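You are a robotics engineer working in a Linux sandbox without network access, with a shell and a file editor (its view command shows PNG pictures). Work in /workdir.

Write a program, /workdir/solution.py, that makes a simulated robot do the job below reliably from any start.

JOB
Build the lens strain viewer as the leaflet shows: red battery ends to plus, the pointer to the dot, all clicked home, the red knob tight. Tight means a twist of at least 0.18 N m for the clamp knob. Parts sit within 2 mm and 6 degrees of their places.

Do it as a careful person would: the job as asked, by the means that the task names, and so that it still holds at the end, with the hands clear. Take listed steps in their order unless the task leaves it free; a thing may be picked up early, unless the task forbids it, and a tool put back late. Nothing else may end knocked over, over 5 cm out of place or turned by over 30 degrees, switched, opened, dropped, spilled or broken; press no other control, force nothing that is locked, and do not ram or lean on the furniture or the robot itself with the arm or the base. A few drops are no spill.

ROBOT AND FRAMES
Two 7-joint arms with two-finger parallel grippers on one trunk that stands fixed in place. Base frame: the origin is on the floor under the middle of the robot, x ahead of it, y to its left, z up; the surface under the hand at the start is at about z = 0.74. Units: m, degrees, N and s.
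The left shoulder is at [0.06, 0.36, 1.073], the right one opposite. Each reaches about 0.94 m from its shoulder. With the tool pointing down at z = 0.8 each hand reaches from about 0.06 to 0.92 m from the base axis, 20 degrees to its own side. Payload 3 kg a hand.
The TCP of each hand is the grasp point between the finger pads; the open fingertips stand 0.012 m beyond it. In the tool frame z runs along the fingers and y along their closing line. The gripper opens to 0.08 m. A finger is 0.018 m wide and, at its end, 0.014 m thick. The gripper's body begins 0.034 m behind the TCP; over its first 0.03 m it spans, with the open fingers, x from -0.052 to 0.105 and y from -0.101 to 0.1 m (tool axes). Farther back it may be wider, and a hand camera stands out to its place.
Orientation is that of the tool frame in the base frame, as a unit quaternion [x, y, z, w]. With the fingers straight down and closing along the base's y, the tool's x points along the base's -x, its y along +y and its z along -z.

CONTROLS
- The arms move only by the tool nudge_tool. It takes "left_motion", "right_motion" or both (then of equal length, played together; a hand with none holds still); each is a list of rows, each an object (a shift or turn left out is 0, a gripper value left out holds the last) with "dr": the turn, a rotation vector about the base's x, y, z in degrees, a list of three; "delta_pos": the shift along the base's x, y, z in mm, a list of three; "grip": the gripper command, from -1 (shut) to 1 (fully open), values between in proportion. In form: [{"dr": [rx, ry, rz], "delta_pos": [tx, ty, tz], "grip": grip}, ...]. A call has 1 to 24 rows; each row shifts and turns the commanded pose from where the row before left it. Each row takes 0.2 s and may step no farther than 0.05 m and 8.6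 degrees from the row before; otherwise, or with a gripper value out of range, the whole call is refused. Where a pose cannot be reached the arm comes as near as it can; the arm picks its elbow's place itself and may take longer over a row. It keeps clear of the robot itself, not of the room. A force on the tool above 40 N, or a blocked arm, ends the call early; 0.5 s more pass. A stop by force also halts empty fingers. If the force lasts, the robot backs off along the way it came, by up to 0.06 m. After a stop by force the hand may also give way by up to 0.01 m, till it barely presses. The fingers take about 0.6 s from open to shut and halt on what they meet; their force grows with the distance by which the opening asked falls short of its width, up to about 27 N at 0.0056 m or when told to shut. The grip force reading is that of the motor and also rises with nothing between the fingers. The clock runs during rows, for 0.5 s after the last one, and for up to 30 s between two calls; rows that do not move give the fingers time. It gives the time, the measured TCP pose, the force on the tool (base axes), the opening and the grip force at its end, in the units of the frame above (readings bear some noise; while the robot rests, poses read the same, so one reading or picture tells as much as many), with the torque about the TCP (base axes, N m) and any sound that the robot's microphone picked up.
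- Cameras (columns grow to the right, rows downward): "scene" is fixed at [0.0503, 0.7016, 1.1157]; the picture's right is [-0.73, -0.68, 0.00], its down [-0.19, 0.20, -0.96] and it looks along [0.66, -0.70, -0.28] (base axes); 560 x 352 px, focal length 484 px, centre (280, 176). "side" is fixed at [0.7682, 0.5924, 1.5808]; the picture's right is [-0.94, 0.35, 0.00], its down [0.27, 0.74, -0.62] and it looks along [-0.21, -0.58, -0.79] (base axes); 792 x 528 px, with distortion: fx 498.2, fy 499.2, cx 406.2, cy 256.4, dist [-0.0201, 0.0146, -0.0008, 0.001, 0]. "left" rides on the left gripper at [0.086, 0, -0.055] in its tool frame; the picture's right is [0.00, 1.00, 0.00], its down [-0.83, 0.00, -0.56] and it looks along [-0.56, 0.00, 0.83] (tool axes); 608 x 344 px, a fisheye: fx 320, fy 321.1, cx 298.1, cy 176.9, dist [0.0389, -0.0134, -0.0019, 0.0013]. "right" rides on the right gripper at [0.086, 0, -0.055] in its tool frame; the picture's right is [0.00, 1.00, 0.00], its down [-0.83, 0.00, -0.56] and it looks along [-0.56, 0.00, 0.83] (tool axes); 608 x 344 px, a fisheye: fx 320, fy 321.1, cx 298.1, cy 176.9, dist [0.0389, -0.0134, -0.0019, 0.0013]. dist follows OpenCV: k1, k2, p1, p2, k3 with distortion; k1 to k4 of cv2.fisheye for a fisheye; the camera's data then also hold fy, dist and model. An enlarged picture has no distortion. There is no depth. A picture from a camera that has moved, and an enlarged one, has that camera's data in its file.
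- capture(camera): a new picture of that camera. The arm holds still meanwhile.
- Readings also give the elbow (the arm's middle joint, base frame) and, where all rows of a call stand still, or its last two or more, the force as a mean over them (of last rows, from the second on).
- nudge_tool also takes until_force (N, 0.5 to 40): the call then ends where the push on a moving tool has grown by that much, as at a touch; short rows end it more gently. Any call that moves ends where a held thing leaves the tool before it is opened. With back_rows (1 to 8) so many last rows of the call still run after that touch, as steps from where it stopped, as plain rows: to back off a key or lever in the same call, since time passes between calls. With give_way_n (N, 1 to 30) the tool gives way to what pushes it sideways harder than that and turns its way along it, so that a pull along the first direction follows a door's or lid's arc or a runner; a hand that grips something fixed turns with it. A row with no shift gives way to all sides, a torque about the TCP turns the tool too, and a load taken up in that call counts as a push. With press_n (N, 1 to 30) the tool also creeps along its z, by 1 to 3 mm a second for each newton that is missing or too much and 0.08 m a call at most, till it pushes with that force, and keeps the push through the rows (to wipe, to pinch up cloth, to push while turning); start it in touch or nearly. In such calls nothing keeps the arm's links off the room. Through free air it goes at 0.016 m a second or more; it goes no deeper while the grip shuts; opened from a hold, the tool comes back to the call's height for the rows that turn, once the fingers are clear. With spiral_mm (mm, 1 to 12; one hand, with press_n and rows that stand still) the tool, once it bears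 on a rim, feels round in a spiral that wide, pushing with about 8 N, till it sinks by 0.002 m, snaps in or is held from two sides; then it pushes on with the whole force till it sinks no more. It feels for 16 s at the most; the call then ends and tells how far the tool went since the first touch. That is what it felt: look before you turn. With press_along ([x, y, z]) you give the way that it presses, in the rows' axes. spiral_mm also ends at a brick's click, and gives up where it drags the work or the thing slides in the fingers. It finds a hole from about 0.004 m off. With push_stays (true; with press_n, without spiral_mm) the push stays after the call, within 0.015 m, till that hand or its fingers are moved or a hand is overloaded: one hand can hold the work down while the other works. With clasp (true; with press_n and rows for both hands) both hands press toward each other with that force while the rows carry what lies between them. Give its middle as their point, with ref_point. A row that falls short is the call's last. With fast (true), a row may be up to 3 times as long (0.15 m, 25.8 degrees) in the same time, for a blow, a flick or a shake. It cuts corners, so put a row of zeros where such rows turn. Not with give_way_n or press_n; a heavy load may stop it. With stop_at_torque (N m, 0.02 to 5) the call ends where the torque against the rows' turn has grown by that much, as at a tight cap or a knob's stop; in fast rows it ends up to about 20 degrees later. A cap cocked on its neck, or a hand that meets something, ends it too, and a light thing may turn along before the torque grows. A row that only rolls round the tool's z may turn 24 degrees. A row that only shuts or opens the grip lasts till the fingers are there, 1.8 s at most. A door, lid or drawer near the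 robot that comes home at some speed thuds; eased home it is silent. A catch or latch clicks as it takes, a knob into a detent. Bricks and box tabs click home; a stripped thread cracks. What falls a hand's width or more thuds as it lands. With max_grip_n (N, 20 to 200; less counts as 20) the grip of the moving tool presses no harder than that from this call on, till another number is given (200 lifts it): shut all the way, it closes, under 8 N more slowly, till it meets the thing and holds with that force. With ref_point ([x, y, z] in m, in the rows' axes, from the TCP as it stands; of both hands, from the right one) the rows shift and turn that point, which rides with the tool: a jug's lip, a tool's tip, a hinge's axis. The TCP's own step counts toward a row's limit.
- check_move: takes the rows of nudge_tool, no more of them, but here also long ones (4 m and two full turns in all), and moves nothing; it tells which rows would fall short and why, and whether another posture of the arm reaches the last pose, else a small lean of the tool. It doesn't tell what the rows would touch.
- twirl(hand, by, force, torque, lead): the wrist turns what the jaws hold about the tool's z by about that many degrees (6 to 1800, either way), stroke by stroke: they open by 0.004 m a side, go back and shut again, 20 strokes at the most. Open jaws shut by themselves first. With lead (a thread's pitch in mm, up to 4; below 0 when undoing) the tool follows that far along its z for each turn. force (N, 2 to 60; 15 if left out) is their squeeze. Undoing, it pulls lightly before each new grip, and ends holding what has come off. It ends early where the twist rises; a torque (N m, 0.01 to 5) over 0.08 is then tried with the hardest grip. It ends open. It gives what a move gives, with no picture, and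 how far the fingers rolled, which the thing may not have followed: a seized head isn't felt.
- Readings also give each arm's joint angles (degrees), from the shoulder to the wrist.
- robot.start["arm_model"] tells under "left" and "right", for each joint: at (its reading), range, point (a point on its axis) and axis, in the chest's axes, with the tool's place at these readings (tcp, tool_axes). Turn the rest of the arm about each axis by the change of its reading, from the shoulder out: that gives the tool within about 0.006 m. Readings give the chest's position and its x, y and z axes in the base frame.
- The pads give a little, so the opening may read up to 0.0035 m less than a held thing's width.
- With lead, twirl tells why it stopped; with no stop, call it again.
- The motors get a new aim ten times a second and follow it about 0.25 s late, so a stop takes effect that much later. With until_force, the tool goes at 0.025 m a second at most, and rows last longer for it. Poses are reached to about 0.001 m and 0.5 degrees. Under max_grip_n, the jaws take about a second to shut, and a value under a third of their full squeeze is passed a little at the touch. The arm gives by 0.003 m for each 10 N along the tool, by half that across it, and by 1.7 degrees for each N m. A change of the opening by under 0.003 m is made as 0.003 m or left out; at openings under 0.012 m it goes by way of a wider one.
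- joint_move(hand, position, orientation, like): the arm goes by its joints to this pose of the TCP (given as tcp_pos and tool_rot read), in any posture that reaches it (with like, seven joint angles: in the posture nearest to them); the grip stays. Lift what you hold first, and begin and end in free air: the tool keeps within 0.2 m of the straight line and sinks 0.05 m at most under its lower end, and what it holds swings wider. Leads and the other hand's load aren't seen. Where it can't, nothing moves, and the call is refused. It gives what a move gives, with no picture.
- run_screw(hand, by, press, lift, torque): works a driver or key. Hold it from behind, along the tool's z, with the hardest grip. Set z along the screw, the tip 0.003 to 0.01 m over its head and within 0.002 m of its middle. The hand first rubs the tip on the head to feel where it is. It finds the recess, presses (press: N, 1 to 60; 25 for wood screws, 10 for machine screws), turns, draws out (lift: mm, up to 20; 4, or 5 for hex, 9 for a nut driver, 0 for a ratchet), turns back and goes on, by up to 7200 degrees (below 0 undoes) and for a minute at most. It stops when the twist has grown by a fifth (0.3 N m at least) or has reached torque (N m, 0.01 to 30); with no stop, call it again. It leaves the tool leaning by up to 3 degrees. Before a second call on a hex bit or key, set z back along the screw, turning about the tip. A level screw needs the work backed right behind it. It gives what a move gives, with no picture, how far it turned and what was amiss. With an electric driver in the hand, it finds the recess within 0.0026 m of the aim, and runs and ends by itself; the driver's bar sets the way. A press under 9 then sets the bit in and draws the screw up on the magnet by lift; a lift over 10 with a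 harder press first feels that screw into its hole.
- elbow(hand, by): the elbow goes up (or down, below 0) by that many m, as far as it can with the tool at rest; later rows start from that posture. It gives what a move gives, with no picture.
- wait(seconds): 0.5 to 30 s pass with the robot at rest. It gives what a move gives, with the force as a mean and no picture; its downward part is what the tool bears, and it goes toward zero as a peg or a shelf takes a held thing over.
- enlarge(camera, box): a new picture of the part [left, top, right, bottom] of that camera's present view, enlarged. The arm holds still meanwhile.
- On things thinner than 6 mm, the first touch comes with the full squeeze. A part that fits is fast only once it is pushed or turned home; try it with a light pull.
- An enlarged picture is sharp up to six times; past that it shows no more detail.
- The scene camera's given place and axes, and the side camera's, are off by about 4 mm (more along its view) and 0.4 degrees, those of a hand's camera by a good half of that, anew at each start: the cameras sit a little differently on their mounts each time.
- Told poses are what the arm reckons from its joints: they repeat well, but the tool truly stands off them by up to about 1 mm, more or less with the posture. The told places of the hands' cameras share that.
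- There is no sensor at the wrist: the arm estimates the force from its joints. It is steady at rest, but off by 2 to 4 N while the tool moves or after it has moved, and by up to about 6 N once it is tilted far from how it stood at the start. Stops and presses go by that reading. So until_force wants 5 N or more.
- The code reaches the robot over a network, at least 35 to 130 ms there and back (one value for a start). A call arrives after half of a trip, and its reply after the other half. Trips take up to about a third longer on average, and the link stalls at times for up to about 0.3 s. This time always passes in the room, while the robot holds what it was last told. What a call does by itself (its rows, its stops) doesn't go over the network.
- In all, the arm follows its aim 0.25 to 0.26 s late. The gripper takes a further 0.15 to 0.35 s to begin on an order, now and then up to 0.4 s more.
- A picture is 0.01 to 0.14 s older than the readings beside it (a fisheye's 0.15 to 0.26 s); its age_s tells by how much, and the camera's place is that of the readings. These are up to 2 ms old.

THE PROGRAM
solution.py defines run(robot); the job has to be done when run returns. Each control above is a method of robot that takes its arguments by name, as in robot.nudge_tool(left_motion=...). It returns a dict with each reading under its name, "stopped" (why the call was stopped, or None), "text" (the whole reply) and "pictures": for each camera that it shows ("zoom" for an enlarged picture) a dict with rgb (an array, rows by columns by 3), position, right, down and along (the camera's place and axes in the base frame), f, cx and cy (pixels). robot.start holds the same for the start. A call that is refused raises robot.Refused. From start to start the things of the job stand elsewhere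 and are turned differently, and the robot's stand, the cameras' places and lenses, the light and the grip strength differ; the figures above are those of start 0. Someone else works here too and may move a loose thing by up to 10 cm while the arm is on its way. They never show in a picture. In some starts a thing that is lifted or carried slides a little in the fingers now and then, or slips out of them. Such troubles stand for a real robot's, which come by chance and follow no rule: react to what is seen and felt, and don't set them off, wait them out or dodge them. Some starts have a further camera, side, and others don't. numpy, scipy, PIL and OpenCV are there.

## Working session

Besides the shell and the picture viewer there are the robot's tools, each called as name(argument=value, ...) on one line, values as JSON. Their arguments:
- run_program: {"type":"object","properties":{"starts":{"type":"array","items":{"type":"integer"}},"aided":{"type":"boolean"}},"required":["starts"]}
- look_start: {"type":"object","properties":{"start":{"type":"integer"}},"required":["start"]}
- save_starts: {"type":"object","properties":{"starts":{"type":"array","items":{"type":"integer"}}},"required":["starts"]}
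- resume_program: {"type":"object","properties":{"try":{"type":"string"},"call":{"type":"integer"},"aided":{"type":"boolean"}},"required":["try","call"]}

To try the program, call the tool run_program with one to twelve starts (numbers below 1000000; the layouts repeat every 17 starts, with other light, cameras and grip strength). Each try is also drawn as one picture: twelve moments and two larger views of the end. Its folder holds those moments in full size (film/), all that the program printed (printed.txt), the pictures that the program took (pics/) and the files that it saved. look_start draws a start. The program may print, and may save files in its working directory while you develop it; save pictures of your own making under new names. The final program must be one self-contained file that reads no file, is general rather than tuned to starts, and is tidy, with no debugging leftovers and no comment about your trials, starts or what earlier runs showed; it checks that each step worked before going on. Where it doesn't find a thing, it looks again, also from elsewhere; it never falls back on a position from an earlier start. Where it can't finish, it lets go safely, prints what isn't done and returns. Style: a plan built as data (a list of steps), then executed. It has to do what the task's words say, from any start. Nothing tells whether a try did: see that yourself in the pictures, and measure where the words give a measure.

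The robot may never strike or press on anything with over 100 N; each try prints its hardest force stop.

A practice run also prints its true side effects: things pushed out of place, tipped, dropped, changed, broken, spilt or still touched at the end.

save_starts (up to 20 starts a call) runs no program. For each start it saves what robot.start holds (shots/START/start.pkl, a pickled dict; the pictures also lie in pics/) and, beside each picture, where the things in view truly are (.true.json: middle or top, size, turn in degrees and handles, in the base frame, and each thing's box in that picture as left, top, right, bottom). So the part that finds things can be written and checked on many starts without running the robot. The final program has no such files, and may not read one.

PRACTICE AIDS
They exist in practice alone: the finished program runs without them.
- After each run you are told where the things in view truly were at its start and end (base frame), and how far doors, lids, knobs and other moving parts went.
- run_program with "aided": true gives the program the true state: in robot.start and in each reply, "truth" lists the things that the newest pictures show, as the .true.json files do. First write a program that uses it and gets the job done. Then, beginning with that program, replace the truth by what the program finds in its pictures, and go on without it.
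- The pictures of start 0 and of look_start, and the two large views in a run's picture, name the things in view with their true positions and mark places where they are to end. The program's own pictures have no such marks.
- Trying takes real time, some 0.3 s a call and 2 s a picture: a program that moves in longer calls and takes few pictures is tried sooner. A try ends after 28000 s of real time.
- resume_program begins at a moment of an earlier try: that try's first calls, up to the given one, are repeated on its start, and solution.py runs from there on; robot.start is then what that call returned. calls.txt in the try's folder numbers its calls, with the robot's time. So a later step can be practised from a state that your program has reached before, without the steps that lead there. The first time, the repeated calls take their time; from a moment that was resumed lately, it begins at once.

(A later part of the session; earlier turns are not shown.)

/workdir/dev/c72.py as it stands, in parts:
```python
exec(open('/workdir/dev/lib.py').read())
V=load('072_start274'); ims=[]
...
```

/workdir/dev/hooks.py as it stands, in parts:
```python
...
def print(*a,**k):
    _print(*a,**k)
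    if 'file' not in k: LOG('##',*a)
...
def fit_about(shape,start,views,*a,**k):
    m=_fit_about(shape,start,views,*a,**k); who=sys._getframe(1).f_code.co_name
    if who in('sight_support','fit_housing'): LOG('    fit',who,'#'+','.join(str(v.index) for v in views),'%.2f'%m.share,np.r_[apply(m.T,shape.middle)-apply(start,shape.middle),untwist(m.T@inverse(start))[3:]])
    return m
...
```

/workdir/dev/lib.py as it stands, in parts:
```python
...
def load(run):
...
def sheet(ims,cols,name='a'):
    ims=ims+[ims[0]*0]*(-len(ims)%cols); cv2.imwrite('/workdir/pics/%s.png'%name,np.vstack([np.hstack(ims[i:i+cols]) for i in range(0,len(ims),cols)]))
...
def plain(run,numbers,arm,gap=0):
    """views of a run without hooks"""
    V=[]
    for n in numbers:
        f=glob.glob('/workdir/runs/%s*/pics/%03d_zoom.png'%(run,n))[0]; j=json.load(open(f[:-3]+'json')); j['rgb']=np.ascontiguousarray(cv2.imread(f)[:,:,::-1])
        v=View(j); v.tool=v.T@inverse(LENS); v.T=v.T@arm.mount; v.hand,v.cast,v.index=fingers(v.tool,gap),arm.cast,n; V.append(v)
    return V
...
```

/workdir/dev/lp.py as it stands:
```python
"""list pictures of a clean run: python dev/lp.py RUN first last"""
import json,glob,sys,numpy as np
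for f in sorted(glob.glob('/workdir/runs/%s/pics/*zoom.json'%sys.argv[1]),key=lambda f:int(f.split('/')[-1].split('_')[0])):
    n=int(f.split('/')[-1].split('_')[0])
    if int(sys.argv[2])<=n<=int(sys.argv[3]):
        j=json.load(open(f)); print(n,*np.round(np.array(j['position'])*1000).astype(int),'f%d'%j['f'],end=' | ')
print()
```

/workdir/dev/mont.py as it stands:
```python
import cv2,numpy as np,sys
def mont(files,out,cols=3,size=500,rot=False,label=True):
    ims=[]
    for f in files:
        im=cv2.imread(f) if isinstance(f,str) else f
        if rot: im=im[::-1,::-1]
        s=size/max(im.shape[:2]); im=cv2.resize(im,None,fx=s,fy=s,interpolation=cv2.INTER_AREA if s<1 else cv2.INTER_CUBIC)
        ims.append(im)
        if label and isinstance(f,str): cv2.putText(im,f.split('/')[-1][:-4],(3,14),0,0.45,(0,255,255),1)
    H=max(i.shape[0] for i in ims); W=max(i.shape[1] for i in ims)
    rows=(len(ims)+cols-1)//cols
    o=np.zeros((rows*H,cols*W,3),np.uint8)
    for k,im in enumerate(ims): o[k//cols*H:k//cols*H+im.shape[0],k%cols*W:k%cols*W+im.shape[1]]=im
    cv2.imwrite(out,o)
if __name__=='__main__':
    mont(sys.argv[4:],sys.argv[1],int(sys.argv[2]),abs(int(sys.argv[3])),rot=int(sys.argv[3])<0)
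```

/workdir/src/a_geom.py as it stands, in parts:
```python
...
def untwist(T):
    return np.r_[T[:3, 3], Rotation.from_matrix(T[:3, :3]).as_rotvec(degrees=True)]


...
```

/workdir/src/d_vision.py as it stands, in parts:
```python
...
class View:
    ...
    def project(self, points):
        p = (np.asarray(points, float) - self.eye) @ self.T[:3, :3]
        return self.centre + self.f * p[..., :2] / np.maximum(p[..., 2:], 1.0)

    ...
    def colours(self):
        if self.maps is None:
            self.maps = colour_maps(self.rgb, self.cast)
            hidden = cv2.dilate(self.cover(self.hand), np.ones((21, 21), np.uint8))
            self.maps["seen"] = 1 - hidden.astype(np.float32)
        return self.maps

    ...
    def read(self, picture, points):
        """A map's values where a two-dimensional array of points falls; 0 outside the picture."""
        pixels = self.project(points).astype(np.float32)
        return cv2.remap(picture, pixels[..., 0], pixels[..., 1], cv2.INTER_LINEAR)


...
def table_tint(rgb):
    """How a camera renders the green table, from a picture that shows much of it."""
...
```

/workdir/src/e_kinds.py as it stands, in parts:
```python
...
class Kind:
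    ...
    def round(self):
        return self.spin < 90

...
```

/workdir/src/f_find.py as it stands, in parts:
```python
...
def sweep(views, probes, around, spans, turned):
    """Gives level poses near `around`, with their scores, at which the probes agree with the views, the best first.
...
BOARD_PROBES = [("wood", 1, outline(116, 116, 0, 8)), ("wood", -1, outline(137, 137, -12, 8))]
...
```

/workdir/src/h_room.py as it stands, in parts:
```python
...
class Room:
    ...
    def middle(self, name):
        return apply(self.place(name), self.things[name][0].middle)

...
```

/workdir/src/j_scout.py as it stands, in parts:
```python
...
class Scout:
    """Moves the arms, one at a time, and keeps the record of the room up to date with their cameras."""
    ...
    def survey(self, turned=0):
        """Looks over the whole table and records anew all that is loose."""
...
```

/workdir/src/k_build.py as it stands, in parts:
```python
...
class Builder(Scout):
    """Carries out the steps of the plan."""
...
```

View /workdir/runs/076_start283/film.png

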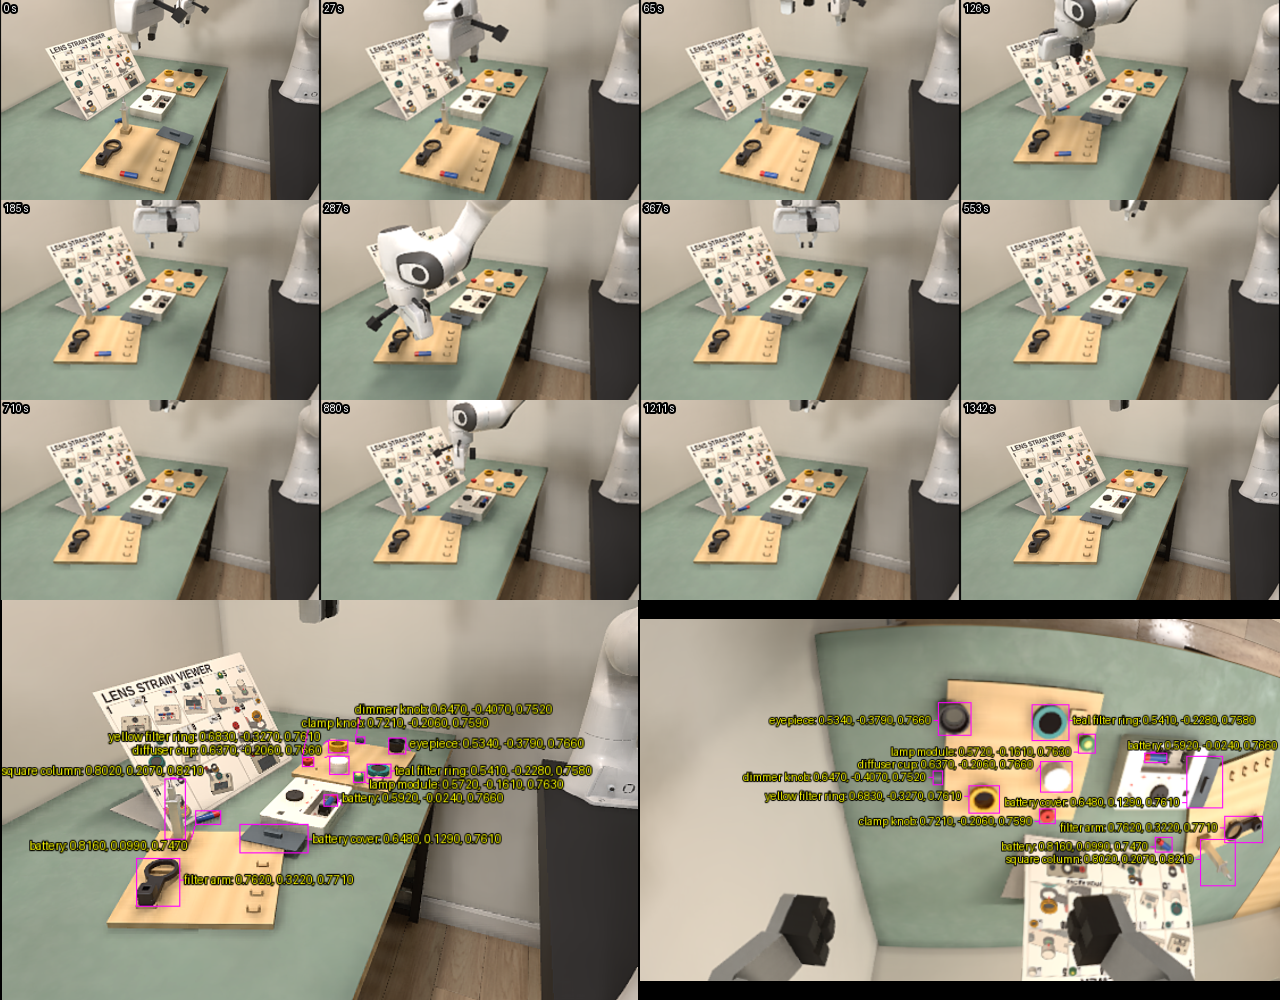

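```bash
cd /workdir; cat dev/tv.py; cat src/e_kinds.py; cat src/f_find.py
```

```text
"""replays the first survey's spotting: python tv.py RUNGLOB..."""
from lib import *
import time
NM={'battery':'battery','cover':'battery cover','dimmer knob':'dimmer knob','lamp':'lamp module','diffuser cup':'diffuser cup','teal ring':'teal filter ring','column':'square column','filter arm':'filter arm','clamp knob':'clamp knob','yellow ring':'yellow filter ring','eyepiece':'eyepiece'}
for g in sys.argv[1:]:
  for d in sorted(glob.glob('/workdir/runs/'+g+'*')):
    V=load(d); n=next((k for k,v in enumerate(V) if 'left board' in v.things and 'column' in v.things),len(V))
    b=offline(d.split('/')[-1],'battery 1',V[n].things if n<len(V) else None) if glob.glob(d+'/state_battery_1.pkl') else None
    if b is None: continue
    restore(b,d.split('/')[-1],'battery 1'); room=b.room; W=[v for v in V[:n] if v.tag.endswith('look_from_above')]
    for v in W: v.T=v.tool@LENS@b.arms[v.side=='right'].mount
    tr=[t for v in V[:n] for t in v.truth or []]
    for name in SEARCH_ORDER: room.things.pop(name,None)
    def err(name):
        if name not in room.things: return 999
        k=kind_of(name); return min(np.linalg.norm(np.array(t['centre'])*1000-room.middle(name)) for t in tr if t['name']==NM[k.name])
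    t0=time.time(); R={name:b.spot(name,W,[20]) for name in SEARCH_ORDER}; t1=time.time(); out=[]
    for name in SEARCH_ORDER:
        e=err(name)
        if R[name]<SURE:
            r=b.spot(name,W,[48,75,102,130],R[name]); out.append('%s %.2f e%.0f>%.2f e%.0f'%(name,R[name],e,r,err(name)))
        elif e>8: out.append('%s %.2f e%.0f'%(name,R[name],e))
    print(d[-12:],'%.0f+%.0fs'%(t1-t0,time.time()-t1),out,flush=True)


# ---------------------------------------------------------------- what is known of each part beforehand

def facings(count):
    """Poses whose z axes cover the sphere, the upright ones first, each with a level y axis."""
    k = np.arange(count) + 0.5
    tilts, yaws = np.degrees(np.arccos(1 - 2 * k / count)), 137.508 * k
    return [np.eye(4), turn(Y, 180)] + [turn(Z, yaw) @ turn(Y, tilt) for yaw, tilt in zip(yaws, tilts)]


def spun(period, leans, step=8):
    """Poses of a flat or long thing, at any heading."""
    return [turn(Z, yaw) @ lean for lean in leans for yaw in np.arange(0, period, step)]


# The fingers close across a part's z axis, on a point that lies `depth` beyond the TCP.
# A grasp with a price under 20 may build the part in; the others serve only to move it.
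Grasp = namedtuple("Grasp", "point width depth price")


def grasps(width, depth, prices):
    """Grasps on the axis, at the heights for which prices are given."""
    return [Grasp((0, 0, height), width, depth, price) for height, price in prices.items()]


@dataclass
class Kind:
    name: str
    shape: Shape
    poses: list            # how it may lie, for the search in the pictures
    grasps: list
    spin: float = 15       # the turn about z from one closing line to the next
    period: float = 0      # the turn about z after which it fits its seat again; 0 for any
    rests: tuple = (0, 90)  # the tilts of z at which it can be set down, best first
    hollows: tuple = ()    # (x, z, radius) of openings, through which anything may show

    @property
    def round(self):
        return self.spin < 90

    @property
    def colours(self):
        return {solid.colour for solid in self.shape.solids} - {None, "any"}


ANY_WAY = facings(150)
FLAT = [np.eye(4), turn(X, 20), turn(X, -20)]
FALLEN = [turn(Y, 10) @ turn(X, 180), turn(Y, -11) @ turn(X, 90), turn(Y, -11) @ turn(X, -90),
          turn(Y, -25), turn(Y, -50), turn(Y, 25)]
KINDS = {kind.name: kind for kind in (
    Kind("battery", BATTERY, spun(180, [turn(Y, tilt) for tilt in (90, 72, 108, 55, 125)]) + [np.eye(4)],
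         grasps(14.5, 7.5, {0: 0, 4: 8, -4: 8, 10: 20, -10: 20, 17: 28, -17: 28}), rests=(90,)),
    Kind("cover", COVER, spun(180, FLAT + [turn(Y, 12), turn(Y, -12)], 6),
         [Grasp((x, 0, 13.5), 8, 6, abs(x)) for x in (0, -12, 12)], 180, 180, (0,)),
    Kind("dimmer knob", DIMMER, ANY_WAY, grasps(24, 6, {9: 0, 12: 8, 6: 20}), period=360),
    Kind("lamp", LAMP, ANY_WAY, grasps(26, 6, {8: 0, 10.5: 8, 4.5: 20}), period=180),
    Kind("diffuser cup", CUP, ANY_WAY, grasps(46, 6, {16: 0, 21: 8, 9: 20})),
    Kind("teal ring", TEAL, ANY_WAY, grasps(55, 6, {8: 0, 10.5: 8, 4: 20}), hollows=((0, 13, 20), (0, 0, 21))),
    Kind("column", COLUMN, spun(90, [np.eye(4)]) + spun(360, [turn(Y, 88)], 5),
         grasps(10, 6, {107: 0}) + grasps(16, 6, {70: 15}), 90, 90, (90,)),
    Kind("filter arm", ARM, spun(360, FLAT + FALLEN), grasps(25.2, 6, {17: 0}), 180, 360, (0,),
         ((68, 0, 22), (68, 10, 22))),
    Kind("clamp knob", CLAMP, ANY_WAY, grasps(28, 6, {10: 0, 12.5: 8, 7.5: 20})),
    Kind("yellow ring", YELLOW, ANY_WAY, grasps(52, 6, {15.5: 0, 17: 8, 11: 20}), hollows=((0, 19, 18), (0, 0, 18))),
    Kind("eyepiece", EYEPIECE, ANY_WAY, grasps(48, 3, {27.5: 0}) + grasps(44, 6, {14: 20}),
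         hollows=((0, 19, 15), (0, 0, 14))))}


def kind_of(name):
    return KINDS[name.rstrip(" 12")]


# ---------------------------------------------------------------- finding things in pictures

def grid(xs, ys, zs):
    return np.stack(np.meshgrid(xs, ys, zs, indexing="ij"), -1).reshape(-1, 3)


def outline(half_x, half_y, z, count=6):
    """Points on a level rectangle."""
    points = grid(np.linspace(-half_x, half_x, count), np.linspace(-half_y, half_y, count), [z])
    return points[(np.abs(points[:, :2]) > (half_x - 1, half_y - 1)).any(1)]


def sweep(views, probes, around, spans, turned):
    """Gives level poses near `around`, with their scores, at which the probes agree with the views, the best first.

    A probe is a colour, a sign and the points where that colour is to show, or not to show.
    """
    def agreement(places, yaw):
        total = 0
        for colour, sign, points in probes:
            points = places[:, None] + apply(turn(Z, yaw), points)
            hits = sum(view.read((2 * view.colours()[colour] - 1) * view.colours()["seen"], points) for view in views)
            seen = sum(view.read(view.colours()["seen"], points) for view in views)
            total = total + sign * (hits / (seen + 0.2)).mean(1)
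        return total / len(probes)

    def peaks(place, yaw, spans, turned, step, turn_step):
        places = place + grid(*(np.arange(-span, span + 1, step) for span in spans), [0])
        yaws = yaw + np.arange(-turned, turned + 0.1, turn_step)
        scores = np.array([agreement(places, each) for each in yaws])
        while scores.max() > -1:
            k, j = np.unravel_index(scores.argmax(), scores.shape)
            yield places[j], yaws[k], scores[k, j]
            scores[np.outer(np.abs(wrap(yaws - yaws[k])) < 13, np.linalg.norm(places - places[j], axis=1) < 45)] = -1

    for place, yaw, _ in peaks(around[:3, 3], heading(around[:3, 0]), spans, turned, 10, 6):
        place, yaw, score = next(peaks(place, yaw, (9, 9), 6, 2, 1.5))
        yield shift(*place) @ turn(Z, yaw), score


def likeness(view, kind, bodies, site=None):
    """A map that is 1 on the part's colours, -1 on the ground, and 0 where known bodies leave the matter open."""
    maps = view.colours()
    own = np.max([maps[colour] for colour in kind.colours], 0)
    ground = np.max([maps[colour] for colour in {"table", "wood", "white"} - kind.colours], 0)
    blind = view.cover(bodies, kind.colours | {"any"})
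    if site is not None:
        around = site + np.r_[outline(kind.shape.reach / 2, kind.shape.reach / 2, 0, 3), np.zeros((1, 3))]
        standing = [body for body in bodies if body[0] not in (LEFT_BOARD, RIGHT_BOARD)]
        blind |= view.cover([body for body in standing if not in_sight(around, view.eye, [body], -2).all()])
    seen = maps["seen"] * (1 - cv2.dilate(blind, np.ones((5, 5), np.uint8)))
    return (own - ground) * seen, seen


def sites(views, kind, bodies, area, height, count=4):
    """The places at a height over a polygon of the table where most of the part's colour lies."""
    low, step = area.min(0) - 20, 3
    xs, ys = (np.arange(a, b, step) for a, b in zip(low, area.max(0) + 20))
    ground = grid(xs, ys, [TABLE_HEIGHT + height]).reshape(len(xs), len(ys), 3)
    own, seen = 0, 0
    for view in views:
        like, open_to_view = likeness(view, kind, bodies)
        own, seen = own + view.read(np.maximum(like, 0), ground), seen + view.read(open_to_view, ground)
    inside = cv2.fillConvexPoly(np.zeros(own.shape, np.uint8), ((area - low) / step)[:, ::-1].astype(np.int32), 1)
    own = (own / (seen + 0.5)) ** 2 * cv2.dilate(inside, np.ones((7, 7), np.uint8))
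    spread = kind.shape.reach / 2 / step
    density = cv2.GaussianBlur(own, (0, 0), spread) - 0.7 * cv2.GaussianBlur(own, (0, 0), 2 * spread)
    peaks = (density == cv2.dilate(density, np.ones((7, 7), np.uint8))) & (density > 0.01)
    return ground[peaks][np.argsort(-density[peaks])[:count]]


class Window:
    """A view's likeness map round a site, redrawn on a plane that faces the camera, to try outlines on."""

    def __init__(self, view, kind, bodies, site, leeway):
        self.kind, self.eye, self.plane = kind, view.eye, frame(site, site - view.eye)
        self.pitch = kind.shape.reach / 22
        self.half, self.slack = 30, int(np.ceil(1.5 * leeway / self.pitch))
        ticks = np.arange(-self.half - self.slack, self.half + self.slack + 1) * self.pitch
        points = apply(self.plane, grid(ticks, ticks, [0])).reshape(len(ticks), len(ticks), 3).swapaxes(0, 1)
        like, seen = likeness(view, kind, bodies, site)
        blur = max(0.4 * self.pitch * view.scale(site), 0.5)
        self.like = view.read(cv2.GaussianBlur(like, (0, 0), blur), points)
        self.weight = view.read(seen, points)[self.slack:-self.slack, self.slack:-self.slack].mean()

    def draw(self, canvas, points, value):
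        p, eye = apply(inverse(self.plane), points), apply(inverse(self.plane), self.eye)
        pixels = p[:, :2] * eye[2] / (eye[2] - p[:, 2:]) / self.pitch + self.half
        cv2.fillConvexPoly(canvas, cv2.convexHull((pixels * 8).astype(np.int32)), value, cv2.LINE_8, 3)

    def scores(self, T, shifts):
        """How well the part's outline at the pose fits, for each shift of that pose."""
        body = np.zeros((2 * self.half + 1,) * 2, np.float32)
        for colour, piece in self.kind.shape.pieces:
            if colour:
                self.draw(body, apply(T, piece), 1)
        body = cv2.blur(body, (2, 2), anchor=(0, 0)) * cv2.blur(body, (2, 2))
        template = 2 * body - cv2.dilate(body, np.ones((7, 7), np.uint8))
        for x, z, radius in self.kind.hollows:
            middle = apply(T, (x, 0, z))
            if ((self.eye - middle) @ T[:3, 2] > 0) == (z > 0):
                self.draw(template, apply(T, mark(disc(radius), x, 0, z)), 0)
        match = cv2.matchTemplate(self.like, template, cv2.TM_CCORR) / np.abs(template).sum()
        at = (shifts @ self.plane[:3, :2] / self.pitch + self.slack).astype(np.float32)
        return cv2.remap(match, at[None, :, 0], at[None, :, 1], cv2.INTER_LINEAR)[0]


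def outlines_at(site, views, kind, bodies, leeway=14):
    """The poses near a site at which the part's outline fits the views, best first, with their scores."""
    windows = [Window(view, kind, bodies, site, leeway) for view in views if view.holds(view.project(site))]
    windows = sorted((w for w in windows if w.weight > 0.3), key=lambda w: -w.weight)[:4]
    if not windows:
        return []
    weight = max(sum(w.weight for w in windows), 1.2)

    def best(axes, shifts):
        T = shift(*site) @ axes @ shift(*-kind.shape.middle)
        lowest = min(apply(T, piece)[:, 2].min() for _, piece in kind.shape.pieces) + shifts[:, 2]
        scores = sum(w.scores(T, shifts) for w in windows) / weight - 0.03 * np.maximum(TABLE_HEIGHT - 1 - lowest, 0)
        return scores.max(), axes, shifts[scores.argmax()]

    ticks = np.arange(-leeway, leeway + 1, 2.0)
    everywhere = grid(ticks, ticks, ticks)
    found = sorted((best(axes, everywhere) for axes in kind.poses), key=lambda f: -f[0])
    chosen = []
    for score, axes, by in found:
        alike = [angle(axes[:3, 2], other[:3, 2]) if kind.round else apart(axes, other)[1] for _, other, _ in chosen]
        if min(alike, default=180) > 30 and score > found[0][0] - 0.12 and len(chosen) < 4:
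            chosen.append((score, axes, by))
    near, refined = grid(*[np.arange(-3, 3.1, 0.75)] * 3), []
    for _, axes, by in chosen:
        turns = grid((-6, 0, 6), (-6, 0, 6), [0] if kind.round else (-3, 0, 3))
        score, axes, by = max((best(axes @ twist(np.r_[0, 0, 0, v]), by + near) for v in turns), key=lambda f: f[0])
        refined.append((shift(*site + by) @ axes @ shift(*-kind.shape.middle), score))
    return sorted(refined, key=lambda f: -f[1])


def stripe(views, T, z, bodies, slant=82):
    """The heading and contrast of the brightest radial stripe on a face of the dimmer knob.

    It is None unless a view shows that face at less than this slant.
    """
    middle, out = apply(T, (0, 0, z)), T[:3, 2] * (1 if z else -1)
    views = [view for view in views if angle(view.eye - middle, out) < slant and view.holds(view.project(middle), 20)
             and in_sight(middle[None] + out, view.eye, bodies + view.hand)[0]]
    if not views:
        return None

    def light(view, points):
        return view.sample(view.project(apply(T, points))).mean(2)

    along, across, headings = np.arange(3, 9.5, 0.5), np.arange(-3, 3.05, 0.1), np.arange(0, 360, 2.0)
    spokes = np.stack([apply(turn(Z, a), grid(along, [0], [z])) for a in headings])
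    shine = np.mean([light(view, spokes) for view in views], 0)
    shine = np.quantile(shine - np.median(shine, 0), 0.3, axis=1)
    found = headings[cv2.GaussianBlur(np.tile(shine, 3), (0, 0), 3).ravel()[180:360].argmax()]
    band = apply(turn(Z, found), grid(along, across, [z])).reshape(len(along), len(across), 3)
    slopes, strengths = [], []
    for view, side in product(views, (1, -1)):
        rise = side * np.gradient(light(view, band), axis=1)
        weights = np.maximum(rise - 0.6 * rise.max(1, keepdims=True), 1e-9)
        slopes.append(theilslopes(weights @ across / weights.sum(1), along)[0])
        strengths.append(rise.max(1).min() ** 2 + 1e-9)
    return found + np.degrees(np.arctan(np.average(slopes, weights=strengths))), shine.max()


def pins(views, T, bodies):
    """The heading of the lamp's pins, or None if none stands out. Each view measures them against the lamp's body.

    A place under the lamp counts for a pin where both its edges show, and against one where they should but don't.
    """
    def smooth(along_pin):
        return gaussian_filter1d(along_pin * 1.0, 2, axis=1, mode="constant")

    def edge(view, points, across, shown):
        rise = view.sample(view.project(points + 0.2 * across)) - view.sample(view.project(points - 0.2 * across))
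        return np.linalg.norm(smooth(rise * shown[..., None]), axis=2) / (smooth(shown) + 1e-6)

    headings, votes = np.arange(0, 360, 2.0), 0
    axes = np.stack([apply(turn(Z, a), PIN_AXIS) for a in headings])
    for view in views:
        place = fit(LAMP, T, [view], (1.2, 0.6, 0.4), (1, 1, 1, 0.1, 0.1, 0.1), others=bodies).T
        points = apply(place, axes)
        shown = view.holds(view.project(points))
        shown[shown] = in_sight(points[shown], view.eye, [(LAMP, place), *bodies, *view.hand])
        across = unit(np.cross(place[:3, 2], points - view.eye))
        left, right = (edge(view, points + side * PIN_RADIUS * across, across, shown) for side in (-1, 1))
        votes = votes + (np.clip(np.log(np.sqrt(left * right) / 0.08 + 1e-6), -1, 1.5) * shown).sum(1)
    votes = gaussian_filter1d(votes.reshape(2, -1).sum(0), 1, mode="wrap")
    rivals = np.roll(votes, -votes.argmax())[8:-7]
    return headings[votes.argmax()] if votes.max() > rivals.max(initial=0) + 3 else None


def keyed(views, kind, T, bodies):
    """The pose turned about its z so that the pointer or the pins lie as the views show; None if they don't show."""
    spin = 0
    if kind.shape is DIMMER:
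        found = stripe(views, T, 16.2, bodies, slant=66)  # a flatter view distorts the heading
        spin = found[0] if found and found[1] > 0.1 else None
    elif kind.shape is LAMP:
        spin = pins(views, T, bodies)
    return None if spin is None else T @ turn(Z, spin)


def paintwork(views, kind, T, bodies):
    """From -1 to 1, how well a part of two colours shows them where the pose has them."""
    votes = [0.0]
    for solid in kind.shape.solids[:2] if len(kind.colours) > 1 else ():
        other, = kind.colours - {solid.colour}
        points = apply(T, solid.surface(2))
        for view in views:
            shown = points[in_sight(points, view.eye, [(kind.shape, T), *bodies, *view.hand], -0.1)]
            if len(shown) > 8:
                votes.append(view.read(view.colours()[solid.colour] - 3 * view.colours()[other], shown[None]).mean())
    return np.clip(np.mean(votes), -1, 1)


def right_way_up(views, kind, T, bodies):
    """From -1 to 1, how well the stripe, the pins or the colours agree with the end that the pose has on top."""
    if kind.shape is DIMMER:
        faces = [(sign, stripe(views, T, z, bodies)) for sign, z in ((1, 16), (-1, 0))]
        return np.clip(sum(sign * (2 * ramp(face[1], 0.08, 0.2) - 1) for sign, face in faces if face), -1, 1)
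    near = [view for view in views if np.linalg.norm(view.eye - T[:3, 3]) < 220]
    pinned = kind.shape is LAMP and len(near) > 0 and pins(near, T, bodies) is not None
    return 0.7 * paintwork(views, kind, T, bodies) + 0.3 if pinned else paintwork(views, kind, T, bodies)


def likeliest(views, kind, starts, bodies, leeway, axes=None):
    """The best fit from several starts close to each other, of which the first is the expected one."""
    matches = [fit(kind.shape, T, views, (2.5, 1.5, 0.8, 0.4), leeway, axes, bodies) for T in starts]
    return max(matches, key=lambda m: m.share + m.surplus / 1000 + 0.4 * paintwork(views, kind, m.T, bodies)
               + 0.12 * (m is matches[0]))


def settle(views, kind, starts, bodies, widths=(4, 2.5, 1.5, 0.8, 0.5)):
    """Fits the part from each start, and from the best fits turned over, which look much the same; gives the best."""
    def fitted(T):
        match = fit(kind.shape, T, views, widths, (6, 6, 6, 12, 12, 12), others=bodies)
        sunk = apply(match.T, kind.shape.points)[:, 2].min() < TABLE_HEIGHT - 7
        return Match(match.T, 0.0, -abs(match.surplus) - 100) if sunk else match

    waist = kind.shape.middle[2] if kind.round else kind.shape.solids[0].profile[:, 1].mean()
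    over = shift(z=2 * waist) @ turn(X, 180)
    matches = sorted(map(fitted, starts), key=lambda m: -m.surplus)[:2]
    turned = [fitted(match.T @ over) for match in matches]
    matches += [*turned, fitted(max(turned, key=lambda m: m.surplus).T @ over)]
    most = max(abs(match.surplus) for match in matches) + 1e-6
    return max(matches, key=lambda m: m.surplus / most + 0.4 * right_way_up(views, kind, m.T, bodies))


LIKELY, SURE = 0.95, 1.45


def seek(views, kind, bodies, places):
    """The best fit of the part at any of the places, with its rating by outline and edges, from 0 to 2."""
    middle, rated = kind.shape.middle, [(0, None)]
    for site in places:
        outlines = outlines_at(site, views, kind, bodies)
        if not outlines or outlines[0][1] < 0.25:
            continue
        there = shift(*apply(outlines[0][0], middle))
        tilts = [turn(Z, yaw) @ turn(Y, tilt) for tilt in (24, 50, 90) for yaw in range(0, 360, 60)]
        usual = [there @ turn(Y, kind.rests[0]) @ shift(*-middle)] * kind.round
        match = settle(views, kind, [T for T, _ in outlines] + usual, bodies)
        if kind.round and match.share < 0.75 and outlines[0][1] > 0.5:
            match = settle(views, kind, [match.T] + [there @ tilt @ shift(*-middle) for tilt in tilts], bodies)
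        if match.share > 0.45:
            rated.append((outlines[0][1] + match.share, match))
        if rated[-1][0] > SURE:
            break
    return max(rated, key=lambda r: r[0])


BOARD_PROBES = [("wood", 1, outline(116, 116, 0, 8)), ("wood", -1, outline(137, 137, -12, 8))]
LEAFLET_PROBES = [("grey", 1, apply(turn(Y, 27), grid([0], np.linspace(-200, 200, 11), (8, 40)))),
                  ("table", 1, grid([-12], np.linspace(-200, 200, 11), [0])),
                  ("grey", 1, apply(turn(Y, 27), grid([0], (-203, 203), (8, 25, 45)))),
                  ("table", 1, grid((-5, 5), (-222, 222), [0]))]


def find_housing(views, riders):
    """The housing's pose, or None. The riders are the bodies built onto it, in its frame."""
    rim = outline(61, 80, 0)
    probes = [("white", 1, rim[clearance(rim + 3 * Z, riders) > 3]), ("white", -1, outline(86, 107, -22))]
    probes += [("dark", 1, apply(at, outline(53, 22, 6))) for shape, at in riders if shape is COVER]
    best = Match(None, 0.6, 0)
    for T, score in islice(sweep(views, probes, shift(600, 0, TABLE_HEIGHT + 38), (260, 260), 180), 8):
        if score < 0.3 or best.share > 0.82:
            break
        match = fit_about(HOUSING, T, views, 6, 0.85, (8, 5, 3, 1.5), (9, 9, 4, 1, 1, 5),
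                          others=[(shape, T @ at) for shape, at in riders])
        best = max(best, match, key=lambda m: m.share)
    return None if best.T is None else shift(*best.T[:2, 3], TABLE_HEIGHT + 38) @ turn(Z, heading(best.T[:3, 0]))


def find_board(views, shape, around):
    T, score = next(sweep(views, BOARD_PROBES, around, (130, 130), 42))
    return fit_about(shape, T, views, 4, 0.66, (3, 1.5, 0.8), (9, 9, 0.1, 0.01, 0.01, 5)).T if score > 0.4 else None


def find_leaflet(views, around):
    T, score = next(sweep(views, LEAFLET_PROBES, around, (120, 220), 36))
    return T if score > 0.3 else None


def table_outline(views):
    """The convex outline of as much of the green table as the views show."""
    corners = []
    for view in views:
        green = cv2.erode(np.uint8(view.colours()["table"] * view.colours()["seen"] > 0.7), np.ones((9, 9), np.uint8))
        patches, _ = cv2.findContours(green, cv2.RETR_EXTERNAL, cv2.CHAIN_APPROX_SIMPLE)
        corners += [view.on_level(p[:, 0], TABLE_HEIGHT)[:, :2] for p in patches if cv2.contourArea(p) > 8000]
    return cv2.convexHull(np.concatenate(corners).astype(np.float32))[:, 0]
```

save_starts(starts=[283,286])

```text
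shots/283: start.pkl, pics/000_scene.true.json, pics/000_right.true.json, pics/000_left.true.json, pics/000_side.true.json
shots/286: start.pkl, pics/000_scene.true.json, pics/000_right.true.json, pics/000_left.true.json, pics/000_side.true.json
```

```bash
cd /workdir; P=runs/076_start283/pics; python dev/mont.py pics/a.png 3 600 $P/024_zoom.png $P/027_zoom.png $P/031_zoom.png $P/006_zoom.png $P/070_zoom.png $P/074_zoom.png
```

```text
(no output)
```

View /workdir/pics/a.png

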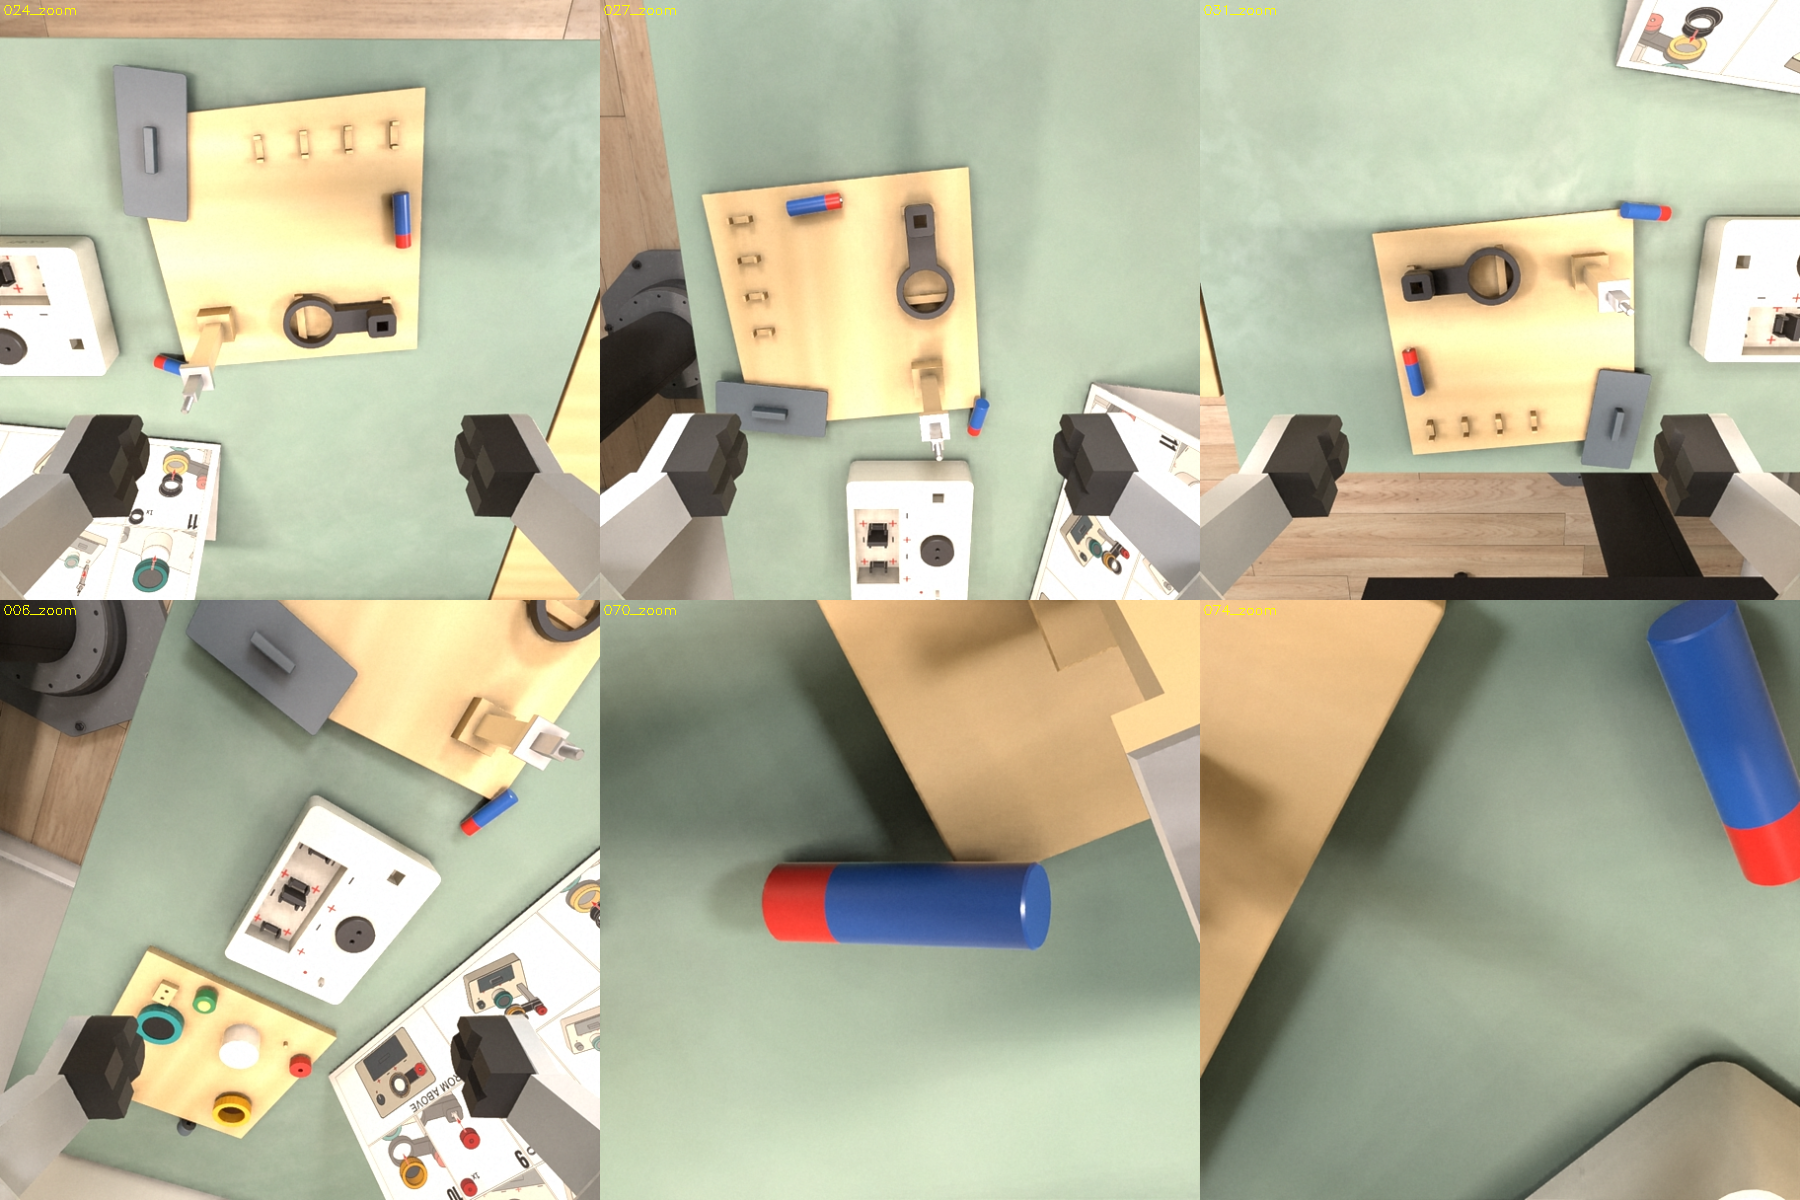

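```bash
cd /workdir; cat >> dev/lib.py <<'EOF'
def zooms(run):
    return sorted(int(f.split('/')[-1].split('_')[0]) for f in glob.glob('/workdir/runs/%s*/pics/*_zoom.png'%run))
def replayer(run,start,first=0):
    """a Builder whose looks are served from a clean run's pictures, in order; its moves do nothing"""
    class R: pass
    R.start=pickle.load(open('/workdir/shots/%d/start.pkl'%start,'rb')); b=Builder(R); b.queue=[n for n in zooms(run) if n>=first]; b.seen=[]
    b.go=lambda arm,goal:None
    for arm in b.arms:
        def look(point,radius,arm=arm):
            v=plain(run,[b.queue.pop(0)],arm,80)[0]
            if arm.cast is None: arm.cast=table_tint(v.rgb)
            v.cast=arm.cast; v.side=arm.side; b.seen.append(v); return v
        arm.look=look
    return b
EOF
cat > dev/c76.py <<'EOF'
exec(open('/workdir/dev/lib.py').read())
b=replayer('076_start283',283)
_sw=sweep
def find_board(views,shape,around):
    T,score=next(sweep(views,BOARD_PROBES,around,(130,130),42)); print('board score %.2f'%score,untwist(T))
    m=fit_about(shape,T,views,4,0.66,(3,1.5,0.8),(9,9,0.1,0.01,0.01,5)); print(' fit %.2f'%m.share,untwist(m.T))
    return m.T if score>0.4 else None
_spot=Scout.spot
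def spot(self,name,*a):
    r=_spot(self,name,*a); print(name,'%.2f'%r,self.room.middle(name).round() if name in self.room.things else None); return r
Scout.spot=spot
b.survey()
V=[v for v in b.seen if v.index in(24,27,31)]
sheet([cv2.resize(cv2.cvtColor((255*v.colours()[c]).astype(np.uint8),cv2.COLOR_GRAY2BGR),(420,420)) for c in('wood','white') for v in V],3)
for v in V: print([v.rgb[int(p[1]),int(p[0])].tolist() for p in v.project(np.array([[570,283,752],[560,200,752],[650,380,752],[500,350,752.],[600,480,740]]))],v.cast)
EOF
python dev/c76.py
```

```text
board score 0.40 [570.79 285.5  752.01   0.     0.     4.5 ]
 fit 0.63 [569.5  281.94 751.97  -0.     0.     5.77]
board score 0.79 [ 610.5  -268.87  752.01    0.      0.     -1.5 ]
 fit 0.74 [ 612.8  -270.01  751.99   -0.      0.     -2.36]
column 0.95 None
filter arm 1.58 [640. 331. 770.]
cover 1.77 [480. 171. 760.]
battery 1 1.49 [703. 158. 754.]
battery 2 1.40 [540. 385. 757.]
eyepiece 1.61 [ 536. -380.  764.]
teal ring 1.61 [ 543. -229.  758.]
yellow ring 1.61 [ 685. -328.  760.]
diffuser cup 1.63 [ 639. -207.  766.]
clamp knob 1.43 [ 723. -207.  758.]
lamp 1.42 [ 574. -162.  766.]
dimmer knob 1.38 [ 649. -409.  749.]
column 0.95 None
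battery 2 1.40 [540. 385. 757.]
clamp knob 1.43 [ 723. -207.  758.]
lamp 1.42 [ 574. -162.  766.]
dimmer knob 1.38 [ 649. -409.  749.]
[[254, 255, 197], [254, 253, 207], [13, 7, 3], [243, 202, 148], [204, 219, 194]] [-0.06 -0.13]
[[255, 251, 186], [254, 255, 193], [148, 121, 96], [255, 211, 154], [172, 186, 165]] [-0.06 -0.13]
[[255, 255, 194], [255, 254, 206], [111, 81, 48], [255, 214, 156], [176, 190, 170]] [-0.06 -0.13]
```

View /workdir/pics/a.png

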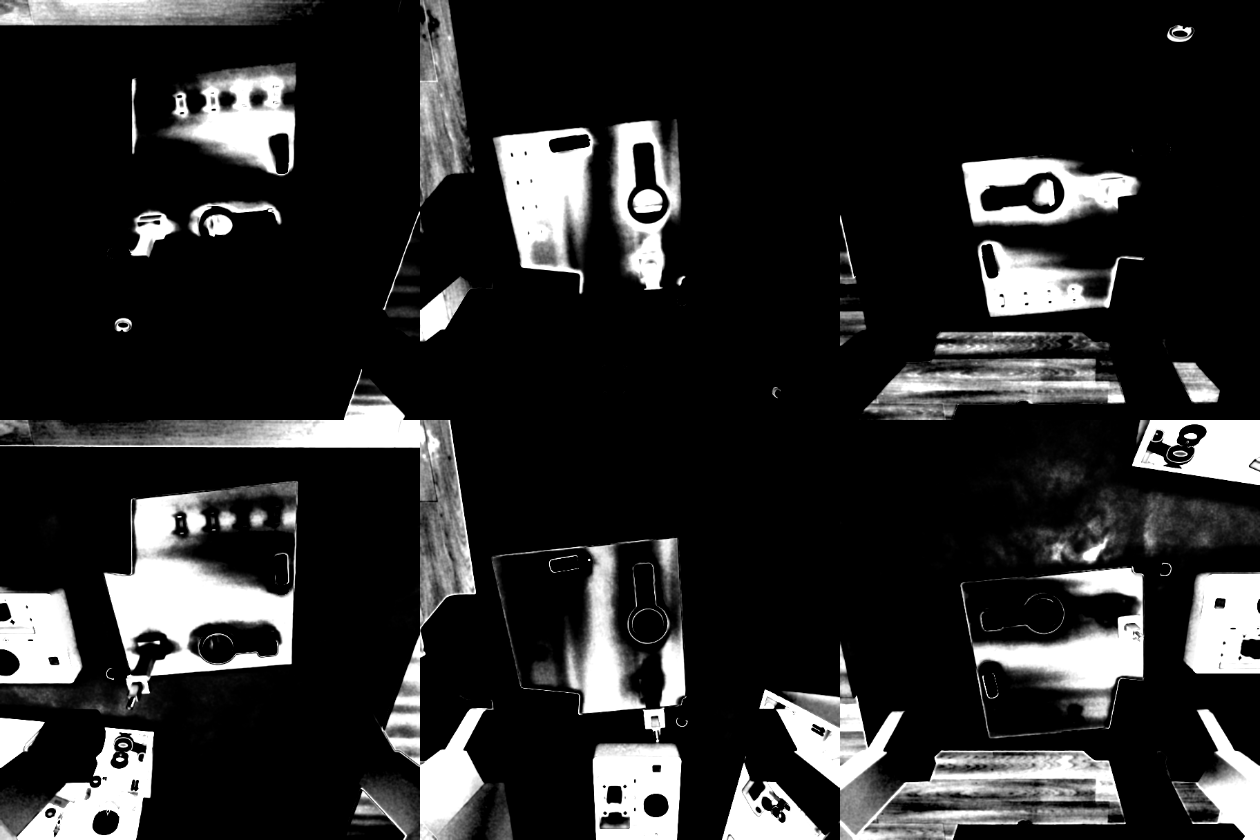

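```bash
cd /workdir; python dev/lp.py 076_start286 640 1000; ls runs/*/pics -d | wc -l; for d in runs/07[56]*; do echo -n "$d $(ls $d/pics 2>/dev/null| wc -l); "; done
```

```text
643 631 -61 984 f1221 | 646 590 -128 1035 f391 | 650 716 21 1035 f391 | 653 654 -326 912 f1024 | 656 527 -461 883 f1027 | 660 491 -388 869 f1007 | 671 550 -105 1004 f511 | 674 550 -104 956 f796 | 675 550 -104 956 f393 | 684 550 -104 954 f389 | 687 550 -104 956 f793 | 688 550 -104 956 f393 | 701 550 -104 968 f873 | 704 466 -430 911 f1023 | 707 580 -566 911 f1023 | 711 573 -572 839 f986 | 724 679 -482 1051 f508 | 727 423 -414 1016 f507 | 730 627 -242 1016 f508 | 733 636 -474 906 f1025 | 736 480 -474 877 f1024 | 744 577 -571 898 f1010 | 755 566 -597 1067 f508 | 758 455 -447 1017 f508 | 761 676 -408 1017 f508 | 766 503 168 1109 f410 | 769 458 -1 967 f511 | 772 515 -157 968 f511 | 775 393 245 1118 f410 | 779 569 356 1143 f409 | 782 681 244 1144 f410 | 787 504 -168 1109 f408 | 790 515 -156 969 f513 | 793 448 65 931 f512 | 796 394 -334 1119 f409 | 799 570 -446 1144 f407 | 802 681 -335 1144 f407 | 808 531 21 1036 f1019 | 811 706 -10 1036 f1022 | 814 503 168 1108 f410 | 817 458 -1 968 f511 | 820 515 -156 968 f511 | 823 434 358 1118 f410 | 826 641 330 1144 f410 | 831 503 -168 1109 f406 | 834 516 -157 969 f513 | 837 448 65 931 f511 | 840 434 -448 1119 f408 | 843 641 -420 1144 f408 | 
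7
runs/075_start276 0; runs/075_start277 0; runs/075_start278 0; runs/075_start279 0; runs/075_start280 0; runs/075_start281 0; runs/076_start282 244; runs/076_start283 318; runs/076_start284 226; runs/076_start285 250; runs/076_start286 310; runs/076_start287 256; 
```

```bash
cd /workdir; P=runs/076_start286/pics; python dev/mont.py pics/a.png 4 470 $(for n in 704 711 724 733 744 755 758 761 796 799 802 840; do echo $P/${n}_zoom.png; done)
```

```text
(no output)
```

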